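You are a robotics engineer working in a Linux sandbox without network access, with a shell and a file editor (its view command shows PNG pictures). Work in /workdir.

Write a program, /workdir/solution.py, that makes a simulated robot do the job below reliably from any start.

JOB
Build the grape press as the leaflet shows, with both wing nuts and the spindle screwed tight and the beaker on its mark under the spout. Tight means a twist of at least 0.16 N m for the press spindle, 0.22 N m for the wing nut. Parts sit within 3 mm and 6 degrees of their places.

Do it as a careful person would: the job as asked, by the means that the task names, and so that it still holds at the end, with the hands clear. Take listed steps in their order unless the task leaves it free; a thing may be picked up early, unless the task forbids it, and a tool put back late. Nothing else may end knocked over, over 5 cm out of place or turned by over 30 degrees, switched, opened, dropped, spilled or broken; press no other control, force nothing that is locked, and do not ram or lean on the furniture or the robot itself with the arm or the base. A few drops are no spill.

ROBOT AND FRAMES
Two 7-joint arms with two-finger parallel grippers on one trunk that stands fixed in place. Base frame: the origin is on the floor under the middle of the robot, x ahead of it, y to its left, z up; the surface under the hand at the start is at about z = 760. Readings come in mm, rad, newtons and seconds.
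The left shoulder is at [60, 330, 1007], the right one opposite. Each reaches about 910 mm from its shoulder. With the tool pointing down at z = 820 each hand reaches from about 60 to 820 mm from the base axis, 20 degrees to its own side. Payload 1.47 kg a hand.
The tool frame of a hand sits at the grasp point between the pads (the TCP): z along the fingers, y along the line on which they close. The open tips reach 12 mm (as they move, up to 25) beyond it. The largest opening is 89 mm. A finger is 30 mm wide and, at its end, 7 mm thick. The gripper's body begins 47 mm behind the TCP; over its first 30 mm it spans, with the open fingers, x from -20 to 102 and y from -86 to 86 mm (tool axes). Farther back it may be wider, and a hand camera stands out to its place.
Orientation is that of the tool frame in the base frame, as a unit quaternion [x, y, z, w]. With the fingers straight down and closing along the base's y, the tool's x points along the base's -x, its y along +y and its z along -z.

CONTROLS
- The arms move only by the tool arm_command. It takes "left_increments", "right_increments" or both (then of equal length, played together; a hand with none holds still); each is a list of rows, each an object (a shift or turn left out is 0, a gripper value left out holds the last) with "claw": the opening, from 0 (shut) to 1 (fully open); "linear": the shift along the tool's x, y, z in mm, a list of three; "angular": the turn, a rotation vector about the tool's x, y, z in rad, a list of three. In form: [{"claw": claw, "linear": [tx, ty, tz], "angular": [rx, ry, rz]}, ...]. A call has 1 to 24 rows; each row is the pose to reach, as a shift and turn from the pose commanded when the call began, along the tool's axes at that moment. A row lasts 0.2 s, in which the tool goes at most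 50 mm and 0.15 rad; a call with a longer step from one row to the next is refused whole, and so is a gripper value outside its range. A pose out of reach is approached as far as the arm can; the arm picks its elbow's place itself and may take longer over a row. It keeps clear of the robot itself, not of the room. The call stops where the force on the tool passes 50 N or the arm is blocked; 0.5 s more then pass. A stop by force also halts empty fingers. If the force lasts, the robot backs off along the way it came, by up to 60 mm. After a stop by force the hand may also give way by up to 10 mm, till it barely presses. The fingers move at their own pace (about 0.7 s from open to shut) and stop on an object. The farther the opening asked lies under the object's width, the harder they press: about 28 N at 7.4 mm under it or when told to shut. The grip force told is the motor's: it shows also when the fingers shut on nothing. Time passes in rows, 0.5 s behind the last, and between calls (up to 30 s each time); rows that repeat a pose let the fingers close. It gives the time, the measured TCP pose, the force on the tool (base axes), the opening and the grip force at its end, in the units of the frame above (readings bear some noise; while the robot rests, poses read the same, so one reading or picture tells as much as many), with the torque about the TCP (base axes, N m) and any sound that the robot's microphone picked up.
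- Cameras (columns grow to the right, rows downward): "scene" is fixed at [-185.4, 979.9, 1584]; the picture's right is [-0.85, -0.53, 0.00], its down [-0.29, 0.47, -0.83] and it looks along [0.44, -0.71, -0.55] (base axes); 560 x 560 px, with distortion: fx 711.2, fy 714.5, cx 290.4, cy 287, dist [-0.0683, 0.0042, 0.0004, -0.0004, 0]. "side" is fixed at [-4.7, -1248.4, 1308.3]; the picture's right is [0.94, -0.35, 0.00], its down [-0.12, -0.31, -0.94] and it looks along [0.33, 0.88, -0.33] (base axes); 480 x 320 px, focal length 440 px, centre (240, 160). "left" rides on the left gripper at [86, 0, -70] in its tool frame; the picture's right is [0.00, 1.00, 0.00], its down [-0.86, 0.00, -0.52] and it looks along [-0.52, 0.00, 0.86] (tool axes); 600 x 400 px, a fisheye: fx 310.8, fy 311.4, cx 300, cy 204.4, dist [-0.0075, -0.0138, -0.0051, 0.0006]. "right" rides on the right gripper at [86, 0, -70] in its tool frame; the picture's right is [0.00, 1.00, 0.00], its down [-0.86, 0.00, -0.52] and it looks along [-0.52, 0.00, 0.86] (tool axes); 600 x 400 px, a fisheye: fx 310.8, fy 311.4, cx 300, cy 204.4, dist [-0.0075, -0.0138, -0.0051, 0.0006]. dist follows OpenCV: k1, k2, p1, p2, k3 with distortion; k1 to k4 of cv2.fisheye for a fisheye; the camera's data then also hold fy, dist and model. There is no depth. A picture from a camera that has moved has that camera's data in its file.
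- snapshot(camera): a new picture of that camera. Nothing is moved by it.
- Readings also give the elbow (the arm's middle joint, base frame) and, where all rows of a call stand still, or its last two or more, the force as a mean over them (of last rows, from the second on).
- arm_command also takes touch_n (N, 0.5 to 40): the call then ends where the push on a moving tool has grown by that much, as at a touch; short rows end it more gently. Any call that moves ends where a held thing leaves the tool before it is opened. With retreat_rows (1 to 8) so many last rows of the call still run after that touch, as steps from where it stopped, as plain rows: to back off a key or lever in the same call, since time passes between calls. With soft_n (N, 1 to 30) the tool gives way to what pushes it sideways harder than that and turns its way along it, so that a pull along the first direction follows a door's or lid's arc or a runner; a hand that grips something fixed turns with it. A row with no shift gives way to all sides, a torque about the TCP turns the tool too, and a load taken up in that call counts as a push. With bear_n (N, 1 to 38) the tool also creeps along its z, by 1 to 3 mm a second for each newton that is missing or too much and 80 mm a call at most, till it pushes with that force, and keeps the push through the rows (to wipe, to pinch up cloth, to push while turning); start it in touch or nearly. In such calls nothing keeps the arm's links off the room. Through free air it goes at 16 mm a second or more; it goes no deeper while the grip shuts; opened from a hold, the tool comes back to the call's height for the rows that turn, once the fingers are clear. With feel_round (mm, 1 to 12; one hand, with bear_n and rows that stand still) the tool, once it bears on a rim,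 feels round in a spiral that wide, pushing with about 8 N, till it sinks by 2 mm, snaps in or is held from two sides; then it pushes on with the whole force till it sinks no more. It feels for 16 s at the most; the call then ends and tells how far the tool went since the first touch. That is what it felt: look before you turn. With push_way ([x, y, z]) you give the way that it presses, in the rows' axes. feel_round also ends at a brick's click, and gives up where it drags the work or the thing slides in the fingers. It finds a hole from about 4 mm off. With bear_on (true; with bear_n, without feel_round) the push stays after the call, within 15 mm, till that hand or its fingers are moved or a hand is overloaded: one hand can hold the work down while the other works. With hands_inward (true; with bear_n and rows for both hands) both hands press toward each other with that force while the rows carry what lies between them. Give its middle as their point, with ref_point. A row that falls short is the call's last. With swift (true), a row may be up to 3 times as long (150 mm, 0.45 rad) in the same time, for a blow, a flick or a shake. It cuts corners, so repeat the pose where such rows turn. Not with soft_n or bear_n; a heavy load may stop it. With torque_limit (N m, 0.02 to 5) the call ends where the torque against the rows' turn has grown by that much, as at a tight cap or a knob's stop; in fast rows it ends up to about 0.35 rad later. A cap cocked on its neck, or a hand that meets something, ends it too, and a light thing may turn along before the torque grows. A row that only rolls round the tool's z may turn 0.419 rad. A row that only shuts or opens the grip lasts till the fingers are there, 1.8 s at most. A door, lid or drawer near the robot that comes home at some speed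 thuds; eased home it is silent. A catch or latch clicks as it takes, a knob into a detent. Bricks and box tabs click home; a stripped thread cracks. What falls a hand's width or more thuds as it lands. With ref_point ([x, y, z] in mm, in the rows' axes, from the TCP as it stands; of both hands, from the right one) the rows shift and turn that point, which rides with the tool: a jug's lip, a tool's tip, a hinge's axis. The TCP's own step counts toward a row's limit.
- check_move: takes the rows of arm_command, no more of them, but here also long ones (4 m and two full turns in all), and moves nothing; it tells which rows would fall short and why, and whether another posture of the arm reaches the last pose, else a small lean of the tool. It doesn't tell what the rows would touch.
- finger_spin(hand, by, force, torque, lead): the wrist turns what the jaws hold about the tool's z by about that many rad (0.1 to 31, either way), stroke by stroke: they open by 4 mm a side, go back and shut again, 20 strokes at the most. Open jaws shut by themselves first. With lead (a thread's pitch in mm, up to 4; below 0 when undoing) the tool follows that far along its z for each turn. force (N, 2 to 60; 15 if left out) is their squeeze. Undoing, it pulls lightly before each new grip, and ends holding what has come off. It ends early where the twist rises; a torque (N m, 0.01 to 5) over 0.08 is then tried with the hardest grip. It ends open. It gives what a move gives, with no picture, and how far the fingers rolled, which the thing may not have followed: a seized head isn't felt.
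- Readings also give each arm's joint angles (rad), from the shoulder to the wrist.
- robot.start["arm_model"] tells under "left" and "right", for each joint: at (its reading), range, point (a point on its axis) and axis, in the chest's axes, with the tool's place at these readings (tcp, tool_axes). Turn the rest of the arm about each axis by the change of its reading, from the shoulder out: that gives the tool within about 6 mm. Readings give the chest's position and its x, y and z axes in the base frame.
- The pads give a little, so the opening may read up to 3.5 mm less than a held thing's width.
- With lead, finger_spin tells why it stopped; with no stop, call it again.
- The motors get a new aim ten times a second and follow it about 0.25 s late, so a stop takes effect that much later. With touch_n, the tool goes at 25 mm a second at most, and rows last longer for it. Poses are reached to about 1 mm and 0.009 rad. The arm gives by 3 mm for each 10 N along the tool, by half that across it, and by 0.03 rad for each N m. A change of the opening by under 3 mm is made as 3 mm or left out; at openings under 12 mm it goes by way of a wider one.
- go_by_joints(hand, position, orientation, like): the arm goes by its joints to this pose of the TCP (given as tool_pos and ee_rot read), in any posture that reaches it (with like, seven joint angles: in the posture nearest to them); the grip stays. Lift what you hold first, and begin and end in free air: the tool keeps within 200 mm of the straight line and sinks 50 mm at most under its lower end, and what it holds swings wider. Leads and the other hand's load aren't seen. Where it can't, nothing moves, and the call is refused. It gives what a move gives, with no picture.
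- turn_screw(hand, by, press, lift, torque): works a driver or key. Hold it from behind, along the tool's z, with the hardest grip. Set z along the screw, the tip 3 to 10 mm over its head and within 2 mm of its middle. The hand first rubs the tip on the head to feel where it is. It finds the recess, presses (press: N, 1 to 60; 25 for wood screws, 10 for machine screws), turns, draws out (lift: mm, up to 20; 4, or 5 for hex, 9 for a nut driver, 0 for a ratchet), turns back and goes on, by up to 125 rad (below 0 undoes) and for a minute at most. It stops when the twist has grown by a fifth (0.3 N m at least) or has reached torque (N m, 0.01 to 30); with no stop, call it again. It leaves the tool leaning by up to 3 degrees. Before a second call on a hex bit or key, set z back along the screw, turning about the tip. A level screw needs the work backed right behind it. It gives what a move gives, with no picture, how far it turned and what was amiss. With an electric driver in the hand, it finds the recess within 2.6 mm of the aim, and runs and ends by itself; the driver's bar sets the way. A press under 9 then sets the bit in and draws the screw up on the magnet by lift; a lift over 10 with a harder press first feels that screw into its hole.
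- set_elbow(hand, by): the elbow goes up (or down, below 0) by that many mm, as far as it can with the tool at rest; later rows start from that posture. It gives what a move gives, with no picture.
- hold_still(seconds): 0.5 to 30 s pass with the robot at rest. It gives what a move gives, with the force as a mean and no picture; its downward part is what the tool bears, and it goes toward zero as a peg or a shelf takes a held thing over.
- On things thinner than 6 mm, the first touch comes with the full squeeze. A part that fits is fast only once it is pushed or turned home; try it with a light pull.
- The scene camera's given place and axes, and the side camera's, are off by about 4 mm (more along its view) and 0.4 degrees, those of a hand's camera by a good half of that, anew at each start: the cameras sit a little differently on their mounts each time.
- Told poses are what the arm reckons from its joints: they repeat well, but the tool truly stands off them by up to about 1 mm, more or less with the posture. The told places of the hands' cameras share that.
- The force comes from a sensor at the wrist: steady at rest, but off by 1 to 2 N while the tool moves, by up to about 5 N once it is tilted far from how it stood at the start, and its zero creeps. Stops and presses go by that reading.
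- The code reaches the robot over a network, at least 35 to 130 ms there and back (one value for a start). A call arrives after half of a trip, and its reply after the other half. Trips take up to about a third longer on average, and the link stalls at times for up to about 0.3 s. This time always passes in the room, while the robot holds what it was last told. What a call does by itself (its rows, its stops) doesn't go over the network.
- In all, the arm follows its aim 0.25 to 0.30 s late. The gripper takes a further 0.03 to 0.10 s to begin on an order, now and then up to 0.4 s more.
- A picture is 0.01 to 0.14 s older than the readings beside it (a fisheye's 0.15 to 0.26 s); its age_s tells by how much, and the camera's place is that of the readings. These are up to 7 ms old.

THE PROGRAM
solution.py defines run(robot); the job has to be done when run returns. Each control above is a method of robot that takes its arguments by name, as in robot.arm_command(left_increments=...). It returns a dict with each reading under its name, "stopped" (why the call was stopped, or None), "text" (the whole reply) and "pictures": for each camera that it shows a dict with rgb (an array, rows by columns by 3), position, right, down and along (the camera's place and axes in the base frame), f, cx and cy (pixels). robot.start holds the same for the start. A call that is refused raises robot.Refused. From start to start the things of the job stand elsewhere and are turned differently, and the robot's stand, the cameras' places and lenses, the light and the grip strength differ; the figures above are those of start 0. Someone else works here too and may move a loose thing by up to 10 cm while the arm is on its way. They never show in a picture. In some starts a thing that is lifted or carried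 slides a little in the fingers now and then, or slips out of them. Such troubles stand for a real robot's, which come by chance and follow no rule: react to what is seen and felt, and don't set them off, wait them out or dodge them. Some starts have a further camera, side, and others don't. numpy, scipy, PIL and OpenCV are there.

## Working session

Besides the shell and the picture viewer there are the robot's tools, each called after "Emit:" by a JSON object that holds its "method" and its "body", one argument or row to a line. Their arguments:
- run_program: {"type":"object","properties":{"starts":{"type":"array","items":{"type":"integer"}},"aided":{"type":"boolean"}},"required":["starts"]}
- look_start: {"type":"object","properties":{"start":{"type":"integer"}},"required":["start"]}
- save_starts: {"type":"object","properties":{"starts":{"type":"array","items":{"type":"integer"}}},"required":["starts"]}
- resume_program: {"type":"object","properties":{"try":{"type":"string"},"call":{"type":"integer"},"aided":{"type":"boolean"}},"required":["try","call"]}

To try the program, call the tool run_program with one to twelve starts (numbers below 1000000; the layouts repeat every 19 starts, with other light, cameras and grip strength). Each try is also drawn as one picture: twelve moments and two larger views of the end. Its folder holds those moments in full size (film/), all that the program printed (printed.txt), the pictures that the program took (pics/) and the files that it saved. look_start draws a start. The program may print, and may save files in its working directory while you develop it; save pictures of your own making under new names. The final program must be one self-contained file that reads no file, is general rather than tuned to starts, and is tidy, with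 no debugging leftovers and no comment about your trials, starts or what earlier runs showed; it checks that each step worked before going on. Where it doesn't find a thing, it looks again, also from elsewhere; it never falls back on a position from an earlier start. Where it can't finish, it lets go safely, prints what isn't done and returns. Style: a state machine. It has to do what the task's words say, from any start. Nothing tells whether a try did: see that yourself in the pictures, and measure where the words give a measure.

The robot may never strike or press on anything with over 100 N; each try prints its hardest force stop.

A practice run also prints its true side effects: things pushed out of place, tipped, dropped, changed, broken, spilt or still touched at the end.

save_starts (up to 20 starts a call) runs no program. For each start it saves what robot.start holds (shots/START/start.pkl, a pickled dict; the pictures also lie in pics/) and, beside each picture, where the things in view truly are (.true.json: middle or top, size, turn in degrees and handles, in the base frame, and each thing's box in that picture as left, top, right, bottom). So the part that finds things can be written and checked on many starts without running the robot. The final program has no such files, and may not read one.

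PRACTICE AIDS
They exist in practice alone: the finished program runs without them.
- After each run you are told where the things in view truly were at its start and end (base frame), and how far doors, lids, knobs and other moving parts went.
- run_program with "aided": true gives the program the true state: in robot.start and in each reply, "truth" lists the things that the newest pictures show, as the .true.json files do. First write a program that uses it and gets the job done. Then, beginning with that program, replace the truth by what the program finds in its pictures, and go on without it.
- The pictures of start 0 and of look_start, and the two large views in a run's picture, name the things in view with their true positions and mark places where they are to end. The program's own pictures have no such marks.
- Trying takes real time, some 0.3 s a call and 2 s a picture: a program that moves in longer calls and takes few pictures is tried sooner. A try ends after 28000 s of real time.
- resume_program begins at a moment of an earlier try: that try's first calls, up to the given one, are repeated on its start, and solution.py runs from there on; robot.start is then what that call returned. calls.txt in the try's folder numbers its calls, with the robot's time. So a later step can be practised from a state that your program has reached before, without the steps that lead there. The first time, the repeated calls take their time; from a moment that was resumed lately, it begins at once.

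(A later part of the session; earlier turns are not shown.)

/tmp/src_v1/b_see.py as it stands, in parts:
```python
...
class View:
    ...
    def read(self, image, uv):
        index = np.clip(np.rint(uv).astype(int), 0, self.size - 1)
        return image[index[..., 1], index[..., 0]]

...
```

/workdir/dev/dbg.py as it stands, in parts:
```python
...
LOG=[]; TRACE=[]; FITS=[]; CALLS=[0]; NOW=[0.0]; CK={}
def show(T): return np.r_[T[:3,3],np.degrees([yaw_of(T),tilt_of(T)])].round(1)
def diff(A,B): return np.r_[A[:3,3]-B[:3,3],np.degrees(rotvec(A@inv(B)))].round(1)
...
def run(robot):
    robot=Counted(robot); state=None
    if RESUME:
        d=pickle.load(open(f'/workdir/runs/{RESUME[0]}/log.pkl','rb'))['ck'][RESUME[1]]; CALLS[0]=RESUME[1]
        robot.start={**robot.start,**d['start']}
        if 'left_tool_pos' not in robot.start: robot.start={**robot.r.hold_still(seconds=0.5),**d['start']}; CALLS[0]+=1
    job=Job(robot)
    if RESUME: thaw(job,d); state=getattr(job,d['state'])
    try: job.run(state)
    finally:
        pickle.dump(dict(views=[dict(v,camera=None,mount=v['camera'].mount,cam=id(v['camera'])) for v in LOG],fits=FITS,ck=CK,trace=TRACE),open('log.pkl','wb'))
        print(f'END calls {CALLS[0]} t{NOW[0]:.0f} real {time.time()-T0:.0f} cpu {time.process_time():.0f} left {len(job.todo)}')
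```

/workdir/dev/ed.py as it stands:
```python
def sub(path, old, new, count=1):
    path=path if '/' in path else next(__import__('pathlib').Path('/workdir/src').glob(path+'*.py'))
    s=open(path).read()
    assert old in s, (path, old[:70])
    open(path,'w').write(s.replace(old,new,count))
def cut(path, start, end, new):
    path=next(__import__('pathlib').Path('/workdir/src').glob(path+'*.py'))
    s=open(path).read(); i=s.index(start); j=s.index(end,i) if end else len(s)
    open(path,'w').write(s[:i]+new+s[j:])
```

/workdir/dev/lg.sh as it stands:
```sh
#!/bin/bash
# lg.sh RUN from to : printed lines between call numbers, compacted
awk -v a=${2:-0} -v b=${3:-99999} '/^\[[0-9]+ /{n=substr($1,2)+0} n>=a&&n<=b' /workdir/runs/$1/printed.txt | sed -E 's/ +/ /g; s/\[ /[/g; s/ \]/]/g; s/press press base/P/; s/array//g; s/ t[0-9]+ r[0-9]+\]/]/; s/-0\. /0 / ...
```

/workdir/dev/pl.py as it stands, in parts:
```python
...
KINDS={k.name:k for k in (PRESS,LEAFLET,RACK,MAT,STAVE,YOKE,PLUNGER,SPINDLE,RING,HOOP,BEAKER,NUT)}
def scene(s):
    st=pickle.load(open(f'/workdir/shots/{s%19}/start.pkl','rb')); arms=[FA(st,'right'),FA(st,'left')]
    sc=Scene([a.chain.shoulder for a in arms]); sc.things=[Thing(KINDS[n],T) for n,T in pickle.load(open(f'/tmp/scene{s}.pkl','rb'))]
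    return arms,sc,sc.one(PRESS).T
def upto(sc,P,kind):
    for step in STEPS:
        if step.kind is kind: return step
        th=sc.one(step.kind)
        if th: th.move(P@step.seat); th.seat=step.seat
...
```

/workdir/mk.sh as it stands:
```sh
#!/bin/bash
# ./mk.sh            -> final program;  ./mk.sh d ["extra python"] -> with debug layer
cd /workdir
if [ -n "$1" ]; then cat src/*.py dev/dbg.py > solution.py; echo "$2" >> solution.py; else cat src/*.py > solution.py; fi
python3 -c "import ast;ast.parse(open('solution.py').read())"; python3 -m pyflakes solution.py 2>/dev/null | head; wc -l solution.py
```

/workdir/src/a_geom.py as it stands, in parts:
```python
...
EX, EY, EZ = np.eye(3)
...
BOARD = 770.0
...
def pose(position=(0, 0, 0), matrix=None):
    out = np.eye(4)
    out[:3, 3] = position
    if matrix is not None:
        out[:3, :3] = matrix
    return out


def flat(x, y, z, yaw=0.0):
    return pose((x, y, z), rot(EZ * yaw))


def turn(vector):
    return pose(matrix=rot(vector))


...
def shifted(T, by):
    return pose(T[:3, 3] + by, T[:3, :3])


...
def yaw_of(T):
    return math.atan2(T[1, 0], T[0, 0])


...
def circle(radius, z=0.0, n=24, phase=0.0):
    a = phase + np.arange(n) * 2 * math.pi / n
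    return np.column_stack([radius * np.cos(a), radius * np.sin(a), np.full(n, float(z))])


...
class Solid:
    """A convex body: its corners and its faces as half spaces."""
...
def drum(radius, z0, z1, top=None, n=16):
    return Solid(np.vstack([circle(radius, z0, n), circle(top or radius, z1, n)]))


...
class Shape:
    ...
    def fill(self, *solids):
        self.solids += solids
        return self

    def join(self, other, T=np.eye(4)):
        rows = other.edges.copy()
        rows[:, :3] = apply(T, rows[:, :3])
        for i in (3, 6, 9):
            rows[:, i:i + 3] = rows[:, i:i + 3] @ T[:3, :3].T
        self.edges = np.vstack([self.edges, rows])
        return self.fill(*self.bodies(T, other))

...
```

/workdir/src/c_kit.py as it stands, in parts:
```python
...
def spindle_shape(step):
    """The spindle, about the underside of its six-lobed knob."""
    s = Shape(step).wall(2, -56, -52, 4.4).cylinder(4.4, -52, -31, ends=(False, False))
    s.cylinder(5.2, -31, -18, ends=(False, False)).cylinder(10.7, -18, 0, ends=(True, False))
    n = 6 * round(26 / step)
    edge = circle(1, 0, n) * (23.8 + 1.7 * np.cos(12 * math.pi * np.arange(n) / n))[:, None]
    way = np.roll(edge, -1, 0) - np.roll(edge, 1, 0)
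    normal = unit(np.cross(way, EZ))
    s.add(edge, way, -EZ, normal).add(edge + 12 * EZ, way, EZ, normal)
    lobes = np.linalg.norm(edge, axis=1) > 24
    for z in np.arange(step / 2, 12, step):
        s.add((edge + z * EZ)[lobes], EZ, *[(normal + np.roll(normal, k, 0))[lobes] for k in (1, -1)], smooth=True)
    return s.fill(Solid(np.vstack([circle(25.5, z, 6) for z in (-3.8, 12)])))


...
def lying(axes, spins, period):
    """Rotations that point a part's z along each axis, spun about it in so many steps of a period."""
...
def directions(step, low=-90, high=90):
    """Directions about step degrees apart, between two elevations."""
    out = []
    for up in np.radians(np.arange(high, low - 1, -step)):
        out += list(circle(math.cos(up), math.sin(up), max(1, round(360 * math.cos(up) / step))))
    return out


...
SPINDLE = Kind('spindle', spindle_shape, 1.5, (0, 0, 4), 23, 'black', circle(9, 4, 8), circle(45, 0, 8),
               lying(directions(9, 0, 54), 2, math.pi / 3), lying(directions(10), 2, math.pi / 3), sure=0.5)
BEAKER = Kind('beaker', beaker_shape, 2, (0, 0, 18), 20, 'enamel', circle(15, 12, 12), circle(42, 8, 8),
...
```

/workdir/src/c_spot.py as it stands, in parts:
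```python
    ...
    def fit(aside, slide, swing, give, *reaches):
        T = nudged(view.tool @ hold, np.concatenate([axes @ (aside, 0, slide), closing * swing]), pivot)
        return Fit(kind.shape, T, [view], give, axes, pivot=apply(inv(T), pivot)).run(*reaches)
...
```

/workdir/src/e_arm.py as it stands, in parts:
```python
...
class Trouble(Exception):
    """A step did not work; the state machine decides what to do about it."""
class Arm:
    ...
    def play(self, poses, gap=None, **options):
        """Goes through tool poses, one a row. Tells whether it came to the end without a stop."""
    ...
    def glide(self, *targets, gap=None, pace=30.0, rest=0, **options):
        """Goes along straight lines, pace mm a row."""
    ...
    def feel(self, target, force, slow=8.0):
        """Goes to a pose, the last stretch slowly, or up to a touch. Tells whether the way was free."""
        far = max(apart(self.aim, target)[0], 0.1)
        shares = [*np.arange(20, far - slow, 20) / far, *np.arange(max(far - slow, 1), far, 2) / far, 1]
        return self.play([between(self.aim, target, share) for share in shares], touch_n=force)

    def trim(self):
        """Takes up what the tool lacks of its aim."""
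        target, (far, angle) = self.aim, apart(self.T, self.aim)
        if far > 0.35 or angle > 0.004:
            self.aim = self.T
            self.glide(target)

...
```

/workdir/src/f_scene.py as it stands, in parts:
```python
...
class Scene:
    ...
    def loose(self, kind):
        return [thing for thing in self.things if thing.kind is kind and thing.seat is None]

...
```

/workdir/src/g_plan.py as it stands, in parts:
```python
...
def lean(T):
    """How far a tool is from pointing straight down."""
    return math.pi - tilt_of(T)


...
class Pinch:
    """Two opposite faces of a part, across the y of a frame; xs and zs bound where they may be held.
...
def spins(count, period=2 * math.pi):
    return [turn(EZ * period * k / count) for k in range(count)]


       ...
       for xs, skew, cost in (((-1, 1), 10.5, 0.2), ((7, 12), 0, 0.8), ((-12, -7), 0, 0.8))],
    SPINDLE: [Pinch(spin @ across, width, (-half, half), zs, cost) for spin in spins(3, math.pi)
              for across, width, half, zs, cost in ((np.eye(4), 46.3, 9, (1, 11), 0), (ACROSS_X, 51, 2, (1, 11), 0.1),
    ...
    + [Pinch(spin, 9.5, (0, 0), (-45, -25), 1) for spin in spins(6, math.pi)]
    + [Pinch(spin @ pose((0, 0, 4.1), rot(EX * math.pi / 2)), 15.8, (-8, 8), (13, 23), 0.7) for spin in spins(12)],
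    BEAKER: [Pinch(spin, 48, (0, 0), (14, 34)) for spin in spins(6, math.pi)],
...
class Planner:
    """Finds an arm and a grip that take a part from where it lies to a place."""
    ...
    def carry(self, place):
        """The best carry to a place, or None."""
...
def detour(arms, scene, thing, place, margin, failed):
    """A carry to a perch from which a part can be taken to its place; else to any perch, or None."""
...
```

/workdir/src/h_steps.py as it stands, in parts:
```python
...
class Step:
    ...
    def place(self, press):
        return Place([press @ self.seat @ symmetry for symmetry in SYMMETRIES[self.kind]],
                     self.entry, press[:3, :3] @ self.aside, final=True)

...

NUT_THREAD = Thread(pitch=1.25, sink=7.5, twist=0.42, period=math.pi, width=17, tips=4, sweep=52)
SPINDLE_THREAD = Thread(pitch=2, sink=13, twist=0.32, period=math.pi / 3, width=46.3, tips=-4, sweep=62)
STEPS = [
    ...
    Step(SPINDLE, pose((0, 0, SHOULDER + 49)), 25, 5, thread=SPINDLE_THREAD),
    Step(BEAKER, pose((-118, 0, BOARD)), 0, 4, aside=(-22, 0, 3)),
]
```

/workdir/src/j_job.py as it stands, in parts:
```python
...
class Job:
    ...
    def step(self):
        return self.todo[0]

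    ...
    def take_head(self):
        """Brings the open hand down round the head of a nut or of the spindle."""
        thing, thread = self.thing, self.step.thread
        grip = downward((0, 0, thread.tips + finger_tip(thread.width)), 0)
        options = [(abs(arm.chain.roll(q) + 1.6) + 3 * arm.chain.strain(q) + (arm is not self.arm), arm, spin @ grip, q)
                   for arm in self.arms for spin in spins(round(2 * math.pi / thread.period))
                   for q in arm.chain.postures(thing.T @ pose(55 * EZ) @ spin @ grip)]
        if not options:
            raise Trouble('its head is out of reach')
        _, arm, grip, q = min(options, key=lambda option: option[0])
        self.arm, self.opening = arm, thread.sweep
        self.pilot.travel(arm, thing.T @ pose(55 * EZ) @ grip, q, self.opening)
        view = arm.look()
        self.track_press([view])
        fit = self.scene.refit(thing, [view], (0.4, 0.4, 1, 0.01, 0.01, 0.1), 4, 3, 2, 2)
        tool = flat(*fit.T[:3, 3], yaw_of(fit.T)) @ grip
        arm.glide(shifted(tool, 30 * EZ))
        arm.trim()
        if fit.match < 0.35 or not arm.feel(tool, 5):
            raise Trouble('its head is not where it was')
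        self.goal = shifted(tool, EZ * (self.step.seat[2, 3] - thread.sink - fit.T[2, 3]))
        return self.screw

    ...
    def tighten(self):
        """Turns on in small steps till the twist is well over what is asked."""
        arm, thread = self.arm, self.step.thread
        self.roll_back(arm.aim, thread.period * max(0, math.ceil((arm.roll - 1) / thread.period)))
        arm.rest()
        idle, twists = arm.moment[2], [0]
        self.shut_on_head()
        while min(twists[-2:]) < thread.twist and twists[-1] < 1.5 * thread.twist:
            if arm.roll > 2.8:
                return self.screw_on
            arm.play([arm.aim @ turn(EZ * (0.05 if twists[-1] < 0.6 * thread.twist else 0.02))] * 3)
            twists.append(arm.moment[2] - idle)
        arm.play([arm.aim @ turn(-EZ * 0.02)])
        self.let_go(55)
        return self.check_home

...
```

```bash
cd /workdir && dev/lg.sh 019_start15 676 790 | cut -c1-700;  python3 - <<'E'
exec(open('/workdir/dev/ed.py').read())
cut('g_','    SPINDLE: [Pinch(spin @ across','    + [Pinch(spin @ pose((0, 0, 4.1)','''    SPINDLE: [Pinch(spin, width, (0, 0), zs, cost) for spin in spins(12, math.pi)
              for width, zs, cost in ((51.5, (-2, 11), 0), (21.4, (-17, -6), 0.6), (9.5, (-45, -25), 1))]
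''')
sub('c_kit','s.fill(Solid(np.vstack([circle(25.5, z, 6) for z in (-3.8, 12)])))','s.fill(drum(25.8, -3.8, 12))')
sub('h_','width=46.3, tips=-4, sweep=62','width=51.5, tips=-6, sweep=63')
E
grep -n "take_head" runs/019_start15/printed.txt | head -3
```

```text
[676] plan  | left w16 c2.66/0.05 20>90 final [587. 67. 795.]
[676] approach  | rec spindle v[0] m0.48 e21 d[-0.6 0 0.2 0 0. 0.]
[683] grasp  | feel free [0.6 0.2 1.1] F[-0.7 0.2 0.2] | shut 16.5 F[-0.7 0.2 0.4] | load [-0.1 0.1 -1.6]
[688] transport  | refused 690 go_by_joints it found no way there; nothing moved | refused 693 go_by_joints it found no way there; nothing moved
[696] align  | hand spindle v1 m0.68 d[-3.2 0.7 -1.1 0.6 10.1 -2.5] | P v[1] m0.58 e302 d[0. 0.2 0.4 0 0 0.4]
[698] seat  | feel free [-1.4 -0.7 2.3] F[-2.1 -0.5 2.7]
[702] release 
[704] check  | P v[2] m0.60 e658 d[-0.6 -0.2 0.4 0 0 -0.5] | rec spindle v[2] m0.72 e67 d[0.3 -0.1 -0.8 0.4 -0.3 -1.1] | off [-0.8 -0.8 0 -0.2 0 -0.]
[706] seated 
[706] take_head  | P v[3] m0.65 e843 d[0.3 -0.7 -0.6 0 0 0.] | refit spindle v[3] m0.89 e105 d[0.1 -0.1 -0.4 0.5 0.1 0.8] | feel free [-0.1 -0.5 -1.3] F[0.4 0.6 0.4]
[718] screw  | shut 51.5 F[0.5 0.8 0.3] |spindle, screw: the fingers did not take its head
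[719] recover 
[721] find  | rec spindle v[4, 5, 6] m0.82 e274 d[-0.1 0.4 2.1 -0.2 -1. 9.9]
[731] seated 
[731] take_head  | P v[7] m0.63 e790 d[0.1 0.1 -0.2 0 0 0.] | refit spindle v[7] m0.87 e102 d[0.1 -0.1 0.4 0.4 0.1 0.7] | feel free [-0.1 -0.2 -1.2] F[0.3 0.6 0.2]
[738] screw  | shut 51.5 F[0.3 0.6 0.3] |spindle, screw: the fingers did not take its head
[739] recover 
[741] find  | rec spindle v[8, 9, 10] m0.86 e312 d[0.2 0.5 0.6 0.8 -2.4 0.6]
[751] seated 
[751] take_head  | P v[11] m0.64 e822 d[0.2 -0.1 -0.2 0 0 0.] | refit spindle v[11] m0.88 e103 d[0. -0.1 0.1 0.5 0 0.] | feel free [-0.7 0.5 -1.1] F[0.1 0.5 0.5]
[758] screw  | shut 51.5 F[0.2 0.3 0.5] |spindle, screw: the fingers did not take its head
[759] recover  | P v[12, 13, 14] m0.63 e2613 d[-0.4 0.2 0.1 0 0 0.1]
[771] find  | rec spindle v[15, 16, 17] m0.78 e252 d[0.1 0 0.1 0.4 0.7 -0.2]
[780] seated 
[780] take_head  | P v[18] m0.65 e839 d[0.4 -0.3 -0.2 0 0 -0.1] | refit spindle v[18] m0.88 e104 d[0.1 -0.1 0.1 0.5 0.1 0.3] | feel free [-0.3 0.1 -0.1] F[0.2 0.5 0.3]
[786] screw  | shut 51.5 F[0.3 0.5 0.5] |spindle, screw: the fingers did not take its head
[787] recover 
[789] find  | rec spindle v[19, 20, 21] m0.87 e317 d[0.2 0.5 0.2 1.1 -3. 0.6]
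25:[706 t1112 r483] take_head 
36:[731 t1147 r508] take_head 
47:[751 t1173 r529] take_head 
```

```bash
cd /workdir && ./mk.sh d "RESUME=('019_start15',706)"
```

```text
2154 solution.py
```

Emit:
{"method": "resume_program", "body": {
  "try": "019_start15",
  "call": 706,
  "aided": true
}}

```text
start 15: the program ran to its end; ended at 1434 s after 181 calls; force stops 0; side effects: none; picture: runs/020_start15/film.png
truly, at the start (base frame, mm): grape press base middle [523.0, -123.0, 862.0], turned -82.0 degrees; oak stave middle [378.0, 274.0, 808.0], turned -90.0 degrees; oak stave middle [378.0, 222.0, 808.0], turned -90.0 degrees; oak stave middle [378.0, 170.0, 808.0], turned -90.0 degrees; oak stave middle [378.0, 118.0, 808.0], turned -90.0 degrees; oak stave middle [378.0, 66.0, 808.0], turned -90.0 degrees; oak stave middle [433.0, 274.0, 808.0], turned -90.0 degrees; oak stave middle [433.0, 222.0, 808.0], turned -90.0 degrees; oak stave middle [433.0, 170.0, 808.0], turned -90.0 degrees; oak stave middle [433.0, 118.0, 808.0], turned -90.0 degrees; oak stave middle [433.0, 66.0, 808.0], turned -90.0 degrees; pressing plunger middle [597.0, 271.0, 808.0], turned -94.0 degrees; press yoke middle [493.0, 170.0, 779.0], turned -90.0 degrees; lower hoop middle [425.0, -372.0, 778.0], turned -90.0 degrees; top ring middle [581.0, -372.0, 779.0], turned -90.0 degrees; juice beaker middle [539.0, -563.0, 783.0], turned 99.0 degrees
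truly, at the end (base frame, mm): grape press base middle [525.0, -123.0, 862.0], turned -82.0 degrees; oak stave middle [499.0, -126.0, 856.0], turned 98.0 degrees; oak stave middle [505.0, -93.0, 856.0], turned -118.0 degrees; oak stave middle [530.0, -68.0, 856.0], turned 26.0 degrees; oak stave middle [564.0, -64.0, 856.0], turned -10.0 degrees; oak stave middle [595.0, -80.0, 856.0], turned -46.0 degrees; oak stave middle [514.0, -158.0, 856.0], turned 134.0 degrees; oak stave middle [545.0, -174.0, 856.0], turned 170.0 degrees; oak stave middle [578.0, -169.0, 856.0], turned 26.0 degrees; oak stave middle [604.0, -146.0, 856.0], turned 62.0 degrees; oak stave middle [610.0, -111.0, 856.0], turned -82.0 degrees; pressing plunger middle [555.0, -120.0, 872.0], turned 4.0 degrees; press yoke middle [555.0, -120.0, 941.0], turned -82.0 degrees; lower hoop middle [555.0, -118.0, 842.0], turned 8.0 degrees; top ring middle [555.0, -120.0, 887.0], turned 7.0 degrees; juice beaker middle [437.0, -134.0, 790.0], turned 173.0 degrees
90 e82 d[-0.1  0.   1.1  0.  -0.1  0.2]
    off [-0.1 -0.2  0.   0.1 -0.5 -0. ]
[799 t1270 r151] seated 
[799 t1270 r151] take_head 
    press press base v[20] m0.62 e735 d[ 0.4 -0.1 -0.   0.   0.  -0. ]
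    refit spindle v[20] m0.82 e74 d[-0.1 -0.1 -0.6  0.3  0.2 -0.4]
    feel free [ 0.  -0.5 -0.5] F[0.3 0.5 0.3]
[805 t1280 r155] screw 
    shut 51.5 F[0.5 0.6 0.4]
    stroke True z993.1 roll 2.04 F[-2.2  1.1  3.7] M0.03 gap51.5
    shut 51.5 F[-0.1  0.4  3. ]
    stroke True z991.8 roll 2.04 F[-1.6  0.5  4.5] M0.03 gap51.5
    shut 51.5 F[0.2 0.6 0.3]
    stroke True z990.2 roll 2.04 F[0.6 3.  2.4] M0.02 gap51.5
    shut 51.5 F[0.  0.5 0.3]
    stroke True z988.8 roll 2.05 F[-2.1  1.3  3.1] M0.03 gap51.5
    shut 51.5 F[0.2 0.7 0.4]
    stroke True z987.3 roll 2.04 F[-2.6  1.4  3.5] M0.03 gap51.5
    shut 51.5 F[0.3 0.4 0.4]
    stroke True z986.2 roll 2.05 F[-1.7  1.3  3.4] M0.03 gap51.5
    shut 51.5 F[0.2 0.5 0.4]
    stroke True z985.2 roll 2.04 F[-1.6  0.9  3.2] M0.03 gap51.5
    shut 51.2 F[0.3 0.4 0.4]
    stroke True z983.5 roll 2.04 F[0.2 3.  2.3] M0.03 gap51.2
    shut 51.5 F[0.4 0.5 0.5]
    stroke False z982.6 roll 2.03 F[-0.6  1.8  0.3] M-0.20 gap51.5
[839 t1368 r260] tighten 
    shut 51.5 F[-2.2 -1.4  1. ]
0.21 0.22 0.24 0.25 0.26 0.27 0.28 0.29 0.29 0.29 0.30 0.29 0.71 [859 t1392 r292] check_home 
    press press base v[21] m0.65 e845 d[-0.7 -0.  -0.  -0.   0.  -0. ]
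    rec spindle v[21] m0.71 e57 d[-0.2  0.2  1.2 -0.5 -0.5 19. ]
    home 0.7144373398620798 -0.33796702585175353
[861 t1393 r294] next_step === 17 beaker
[861 t1393 r294] plan 
    right w48 c0.26/0.07 11>30 final [ 539. -564.  782.]
[861 t1393 r295] approach 
    rec beaker v[22] m0.51 e40 d[ 0.9  0.2  0.1 -0.  -0.  -0. ]
[865 t1401 r301] grasp 
    feel free [ 0.1 -0.4  0.6] F[0.3 0.1 0.7]
    shut 48.0 F[0.3 0.1 0.9]
    load [-0.2 -0.1 -0.4]
[870 t1409 r306] transport 
[873 t1414 r311] align 
    hand beaker v23 m0.49 d[-1.2  0.3 -0.3 -0.8 -2.   0.4]
    press press base v[23] m0.73 e561 d[ 0.3 -0.5  0.6  0.   0.   0.2]
[875 t1416 r314] seat 
    feel touch [0.7 1.  5.4] F[0.6 0.8 0.9]
    feel touch [-0.5 -0.4  5.1] F[0.2 0.8 1. ]
[880 t1424 r324] release 
[882 t1427 r326] check 
    press press base v[24] m0.68 e499 d[-0.1 -0.5  0.3 -0.  -0.   0. ]
    rec beaker v[24] m0.67 e95 d[-0.7  0.1 -0.2 -0.3 -0.2 -0.9]
    off [-0.   0.9  2.1 -0.6 -0.4  0. ]
[884 t1428 r327] seated 
[884 t1428 r327] finish 
The grape press is built.
END calls 887 t1434 real 330 cpu 35 left 0
```

```bash
cd /workdir && dev/lg.sh 020_start15 706 800 | cut -c1-1300; ls runs/020_start15 runs/020_start15/film
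```

```text
[706] take_head  | P v[0] m0.66 e867 d[0.2 -0.4 -0.6 0 0 0.1] | refit spindle v[0] m0.06 e-56 d[-0.1 -0.2 0.3 0.2 -0.1 -1.] |spindle, take_head: its head is not where it was
[717] recover 
[717] find  | rec spindle v[1, 2, 3] m0.18 e-110 d[-0.7 0.9 7.5 0.9 1.4 -0.1] | search spindle v[1, 2, 3] {'unusual': False} 1.5s [] | search spindle v[1, 2, 3] {'unusual': True} 2.7s [] | search spindle v[4] {'unusual': False} 1.0s [] | search spindle v[4] {'unusual': True} 2.0s [] | search spindle v[5, 6, 7] {'unusual': False} 2.9s [] | search spindle v[5, 6, 7] {'unusual': True} 5.4s [] | search spindle v[8, 9, 10] {'unusual': False} 1.8s [] | search spindle v[8, 9, 10] {'unusual': True} 3.8s [] | search spindle v[11, 12, 13] {'unusual': False} 1.9s [] | search spindle v[11, 12, 13] {'unusual': True} 3.6s [] | search spindle v[14, 15, 16] {'unusual': False} 2.4s [(([505.8, -405. , 796.6]), ([0.93, -0.11, 0.35]), 91)]
[777] plan  | right w52 c0.54/0.05 40>30 final [506. -405. 797.]
[777] approach  | rec spindle v[17] m0.87 e77 d[0.8 -0.3 -0.7 0 0 -0.]
[781] grasp  | feel free [0.5 0.6 -0.1] F[-0.6 -0.9 -0.3] | shut 51.5 F[-0.6 -0.8 -0.2] | load [-0.2 0.1 -1.3]
[786] transport 
[789] align  | hand spindle v18 m0.78 d[0.5 0 0.9 -0.3 -0.2 -0.1] | P v[18] m0.66 e591 d[0.3 0.3 0 0 0 -0.1]
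[791] seat  | feel touch [0.1 -0.3 0.6] F[0.1 0.6 0.6]
[795] release 
[797] check  | P v[19] m0.65 e839 d[0.1 -0.5 -0.4 0 0 0.1] | rec spindle v[19] m0.90 e82 d[-0.1 0 1.1 0 -0.1 0.2] | off [-0.1 -0.2 0 0.1 -0.5 -0.]
[799] seated 
[799] take_head  | P v[20] m0.62 e735 d[0.4 -0.1 0 0 0. -0.] | refit spindle v[20] m0.82 e74 d[-0.1 -0.1 -0.6 0.3 0.2 -0.4] | feel free [0. -0.5 -0.5] F[0.3 0.5 0.3]
runs/020_start15:
calls.txt
film
film.png
log.pkl
pics
printed.txt
solution.py

runs/020_start15/film:
00_1065s.png
01_1124s.png
02_1124s.png
03_1183s.png
04_1183s.png
05_1246s.png
06_1246s.png
07_1313s.png
08_1313s.png
09_1383s.png
10_1383s.png
11_1434s.png
```

View /workdir/runs/020_start15/film.png

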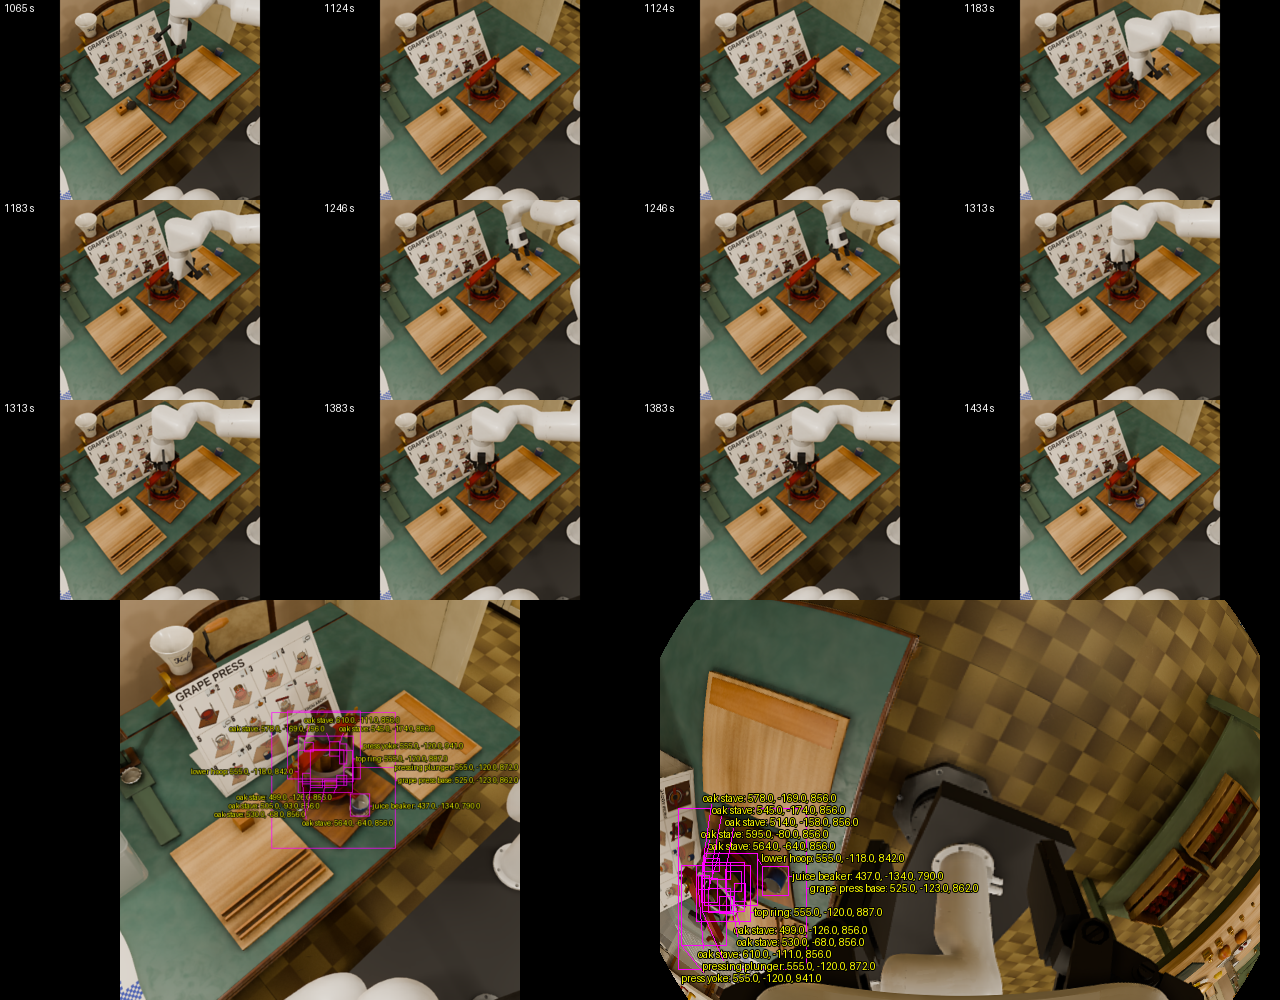

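```bash
cd /workdir && python3 - <<'E'
exec(open('/workdir/dev/ed.py').read())
sub('j_','''        tool = flat(*fit.T[:3, 3], yaw_of(fit.T)) @ grip
        arm.glide(shifted(tool, 30 * EZ))
        arm.trim()
        if fit.match < 0.35 or not arm.feel(tool, 5):
            raise Trouble('its head is not where it was')
''','''        if fit.match < 0.35:
            raise Trouble('its head is not where it was')
        tool = flat(*fit.T[:3, 3], yaw_of(fit.T)) @ grip
        arm.glide(shifted(tool, 30 * EZ))
        arm.trim()
        if not arm.feel(tool, 5):
            raise Trouble('the fingers met something')
''')
sub('j_','''        idle, twists = arm.moment[2], [0]''','''        idle, twists = arm.moment[2], [0, 0]''')
sub('j_','''while min(twists[-2:]) < thread.twist and twists[-1] < 1.5 * thread.twist:''','''while np.mean(twists[-3:]) < thread.twist and twists[-1] < 1.7 * thread.twist:''')
sub('j_','''        arm.play([arm.aim @ turn(-EZ * 0.02)])
''','')
sub('h_','twist=0.42','twist=0.37'); sub('h_','twist=0.32','twist=0.25')
sub('h_','pose((-118, 0, BOARD)), 0, 4','pose((-118, 0, BOARD + 2)), 0, 4')
sub('c_kit','lying(directions(10), 2, math.pi / 3), sure=0.5)','lying(directions(10), 2, math.pi / 3), sure=0.5, weight=1.6)')
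E
ls /tmp/scene*.pkl | wc -l; cat > /tmp/p7.py <<'E'
exec(open('/workdir/dev/pl.py').read())
for s in map(int,sys.argv[2:]):
    for kind in [KINDS[k] for k in sys.argv[1].split(',')]:
        arms,sc,P=scene(s); step=upto(sc,P,kind); place=step.place(P)
        for th in sc.loose(kind):
            t=time.time(); res=None
            for margin in (0.3,-1.5):
                c=Planner(arms,sc,th,margin).carry(place)
                if not c or c.grip.cost>0.3:
                    o=detour(arms,sc,th,place,margin,()); c=o if o and (not c or o.grip.cost<c.grip.cost-0.15) else c
                if c: res='m%.1f %s w%.0f c%.2f/%.2f %.0f>%.0f %s'%(margin,c.arm.name,c.grip.width,c.cost,c.grip.cost,np.degrees(lean(c.thing.T@c.grip.T)),np.degrees(lean(c.goal@c.grip.T)),'final' if c.place.final else 'PERCH'); break
            print(s,kind.name,th.centre.round(0),th.T[:3,2].round(2),res,'%.0fs'%(time.time()-t),flush=True)
E
(OPENBLAS_NUM_THREADS=1 timeout -s INT 560 python3 /tmp/p7.py "wing nut,spindle" 12 18 0 1 2 3 4 5 6 > /tmp/o1.txt 2>&1 &  OPENBLAS_NUM_THREADS=1 timeout -s INT 560 python3 /tmp/p7.py "wing nut,spindle" 7 8 9 10 11 13 14 15 16 17 > /tmp/o2.txt 2>&1; wait); cat /tmp/o1.txt /tmp/o2.txt | sed -E 's/ +/ /g'
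```

```text
19
12 wing nut [ 471. -656. 769.] [0.49 0.87 0.01] m-1.5 right w22 c1.60/0.29 5>15 PERCH 15s
12 wing nut [ 414. -655. 769.] [ 0.99 -0.12 -0.05] m0.3 right w22 c1.07/0.51 20>0 PERCH 5s
12 spindle [662. -13. 784.] [ 0.99 -0. 0.13] m0.3 left w52 c1.83/0.02 18>75 final 2s
18 wing nut [ 323. -662. 767.] [-1. 0.07 -0.06] m0.3 right w22 c1.40/0.17 3>15 PERCH 5s
18 wing nut [ 388. -645. 777.] [ 0.64 0.03 -0.76] m-1.5 right w40 c2.26/0.83 18>61 PERCH 9s
18 spindle [596. 74. 796.] [0.93 0.07 0.36] m0.3 left w52 c0.77/0.04 27>45 final 1s
0 wing nut [ 377. -442. 779.] [-1. -0.03 -0.07] m0.3 right w40 c1.66/0.18 37>60 final 4s
0 wing nut [ 431. -458. 769.] [-0.64 -0.76 -0.07] m0.3 right w40 c2.27/0.84 64>30 final 5s
0 spindle [552. 237. 796.] [0.33 0.87 0.35] m0.3 left w52 c0.79/0.18 24>45 final 0s
1 wing nut [ 351. -556. 769.] [-0.91 -0.41 -0.01] m0.3 right w22 c1.60/0.34 6>15 PERCH 5s
1 wing nut [ 347. -495. 780.] [-0.42 0.9 -0.08] m0.3 right w40 c0.96/0.44 11>21 PERCH 8s
1 spindle [543. 59. 796.] [-0.95 -0.32 -0. ] m0.3 left w52 c1.99/0.47 21>75 final 2s
2 wing nut [ 405. -514. 769.] [-0.96 -0.26 -0.07] m0.3 right w22 c1.25/0.03 12>0 PERCH 5s
2 wing nut [ 277. -509. 768.] [-0.96 -0.27 -0.04] m0.3 right w22 c1.68/0.51 18>0 PERCH 4s
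2 spindle [508. 112. 796.] [-0.91 0.23 0.35] m0.3 right w16 c2.38/0.09 22>90 final 14s
3 wing nut [ 284. -559. 768.] [-1. 0.04 -0.01] m0.3 right w22 c1.12/0.56 19>0 PERCH 4s
3 wing nut [ 390. -544. 779.] [-0.26 0.95 0.16] m0.3 right w40 c1.76/0.33 6>75 final 5s
3 spindle [544. 58. 795.] [ 0.85 -0.37 0.38] m0.3 right w52 c0.62/0.04 23>45 final 0s
4 wing nut [ 477. -566. 781.] [ 0.44 -0.89 -0.08] m0.3 right w40 c0.63/0.18 5>15 PERCH 3s
4 wing nut [ 310. -607. 769.] [-0.92 0.39 0. ] m0.3 right w22 c1.13/0.56 20>0 PERCH 5s
4 spindle [528. 9. 795.] [0.14 0.84 0.52] m0.3 left w52 c0.56/0.12 29>30 final 0s
5 wing nut [ 508. -566. 769.] [-0. 0. 1.] m0.3 right w40 c0.80/0.46 0>0 final 3s
5 wing nut [ 379. -553. 778.] [-0.99 0.14 -0.07] m0.3 right w22 c1.44/0.07 25>30 PERCH 7s
5 spindle [657. 126. 794.] [-0.49 -0.71 0.51] m0.3 left w52 c0.95/0.18 15>45 final 7s
6 wing nut [ 379. -507. 769.] [-0.92 0.39 0.03] m0.3 right w22 c1.71/0.24 9>30 PERCH 6s
6 wing nut [ 519. -474. 780.] [ 0.04 -1. -0.07] m0.3 right w40 c0.65/0.07 4>15 PERCH 5s
7 wing nut [ 312. -444. 780.] [ 0.94 -0.34 -0.1 ] m0.3 right w40 c1.43/0.18 36>60 final 3s
7 wing nut [ 368. -460. 770.] [-0.03 -1. -0.06] m0.3 right w40 c0.49/0.04 4>15 PERCH 6s
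7 spindle [530. 176. 797.] [-0.99 -0.16 0.05] m0.3 right w52 c1.77/0.34 20>75 final 7s
8 wing nut [ 434. -571. 780.] [ 0.5 -0.86 -0.11] m0.3 right w40 c1.50/0.18 36>60 final 2s
8 wing nut [ 517. -606. 768.] [ 0.18 0.98 -0. ] m-1.5 right w40 c2.58/0.45 11>90 final 13s
8 spindle [598. -14. 797.] [ 0.12 -0.99 0.11] m0.3 left w52 c1.65/0.01 6>90 final 7s
9 wing nut [ 277. -499. 781.] [ 0.82 0.57 -0.09] m0.3 right w40 c1.78/0.32 50>45 final 4s
9 wing nut [ 347. -472. 781.] [-0.91 -0.41 -0.07] m0.3 right w40 c0.75/0.23 11>21 PERCH 3s
9 spindle [497. 113. 796.] [ 0.77 -0.52 0.36] m0.3 left w52 c1.25/0.43 27>45 final 8s
10 wing nut [ 392. -538. 781.] [ 0.34 -0.94 0.1 ] m0.3 right w40 c0.67/0.21 7>15 PERCH 6s
10 wing nut [ 524. -614. 769.] [ 0.06 0.99 -0.08] m0.3 right w40 c0.60/0.14 5>15 PERCH 5s
10 spindle [582. 25. 796.] [-0.41 -0.84 0.36] m0.3 left w52 c1.50/0.25 29>60 final 5s
11 wing nut [ 425. -515. 781.] [-0.48 0.68 -0.56] m0.3 right w40 c0.65/0.16 4>30 PERCH 2s
11 wing nut [ 382. -575. 768.] [-0.8 0.59 -0.06] m0.3 right w22 c0.86/0.26 16>0 PERCH 4s
11 spindle [640. 145. 795.] [0.08 0.93 0.37] m0.3 left w52 c0.88/0.18 24>45 final 0s
13 wing nut [ 417. -554. 769.] [0. 0. 1.] m0.3 right w40 c0.29/0.05 0>0 final 2s
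13 wing nut [ 327. -573. 768.] [-0.74 0.67 -0.06] m0.3 right w22 c1.01/0.51 15>0 PERCH 4s
13 spindle [508. 54. 794.] [0.54 0.68 0.5 ] m0.3 left w52 c0.79/0.17 30>30 final 0s
14 wing nut [ 345. -512. 769.] [0. 0. 1.] m0.3 right w40 c0.19/0.05 0>0 final 0s
14 wing nut [ 262. -520. 769.] [-0.39 0.92 -0.06] m0.3 right w22 c1.86/0.37 30>15 PERCH 5s
15 wing nut [ 474. -511. 781.] [ 0. -0. 1.] m0.3 right w40 c0.09/0.03 0>0 final 0s
15 wing nut [ 432. -576. 769.] [ 0.83 -0.55 -0.08] m0.3 right w40 c0.62/0.18 5>15 PERCH 2s
15 spindle [586. 68. 796.] [-0.91 0.21 0.36] m0.3 left w16 c2.85/0.09 21>90 final 13s
16 wing nut [ 414. -399. 781.] [ 0.11 0.83 -0.55] m0.3 right w40 c1.03/0.60 18>15 PERCH 5s
16 wing nut [ 336. -405. 780.] [-0.21 -0.81 -0.55] m0.3 right w40 c2.93/0.89 63>60 final 5s
16 spindle [501. 161. 796.] [ 0.56 -0.74 0.36] m0.3 left w52 c0.80/0.18 24>45 final 4s
17 wing nut [ 440. -571. 768.] [ 0.46 0.89 -0.07] m0.3 right w22 c1.44/0.14 16>0 PERCH 6s
17 wing nut [ 410. -486. 780.] [ 0.5 -0.86 0.08] m0.3 right w40 c1.07/0.15 40>45 final 2s
17 spindle [746. 180. 784.] [-0.71 0.61 0.36] m0.3 left w52 c0.67/0.08 24>45 final 1s
```

```bash
cd /workdir && python3 - <<'E'
exec(open('/workdir/dev/ed.py').read())
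D='dev/dbg.py'
sub(D,'def show(T):','''import builtins
OUT=open('log.txt','w',buffering=1); NOTES=[]
def print(*a,**k):
    builtins.print(*a,file=OUT,**k)
    if str(a[0])[:1].isalpha(): NOTES.append(f'{CALLS[0]}:{a[0]}')
def show(T):''')
sub(D,"left {len(job.todo)}')","left {len(job.todo)}'); builtins.print(len(NOTES)-2,'troubles;',' | '.join(NOTES[-2:]))")
sub('dev/lg.sh','printed.txt','log.txt')
E
cat > dev/sm.sh <<'E'
#!/bin/bash
# sm.sh RUNPREFIX : troubles and oddities of each start
for d in /workdir/runs/$1*; do echo "== $(basename $d) $(tail -1 $d/log.txt)"; awk '/^\[[0-9]+ /{n=substr($1,2)+0} /^[a-zA-Z]/&&!/^END/{printf "%d %s; ",n,$0} /^    (!|refused)/{s=$0; sub(/^ +/,"",s); if (s~/refused/) r++; else printf "{%s} ",substr(s,1,70)} END{printf " refused:%d\n",r}' $d/log.txt | sed -E 's/the commanded pose.*measured one//g' | cut -c1-${2:-900}; done
E
chmod +x dev/sm.sh; ./mk.sh d
```

```text
2160 solution.py
```

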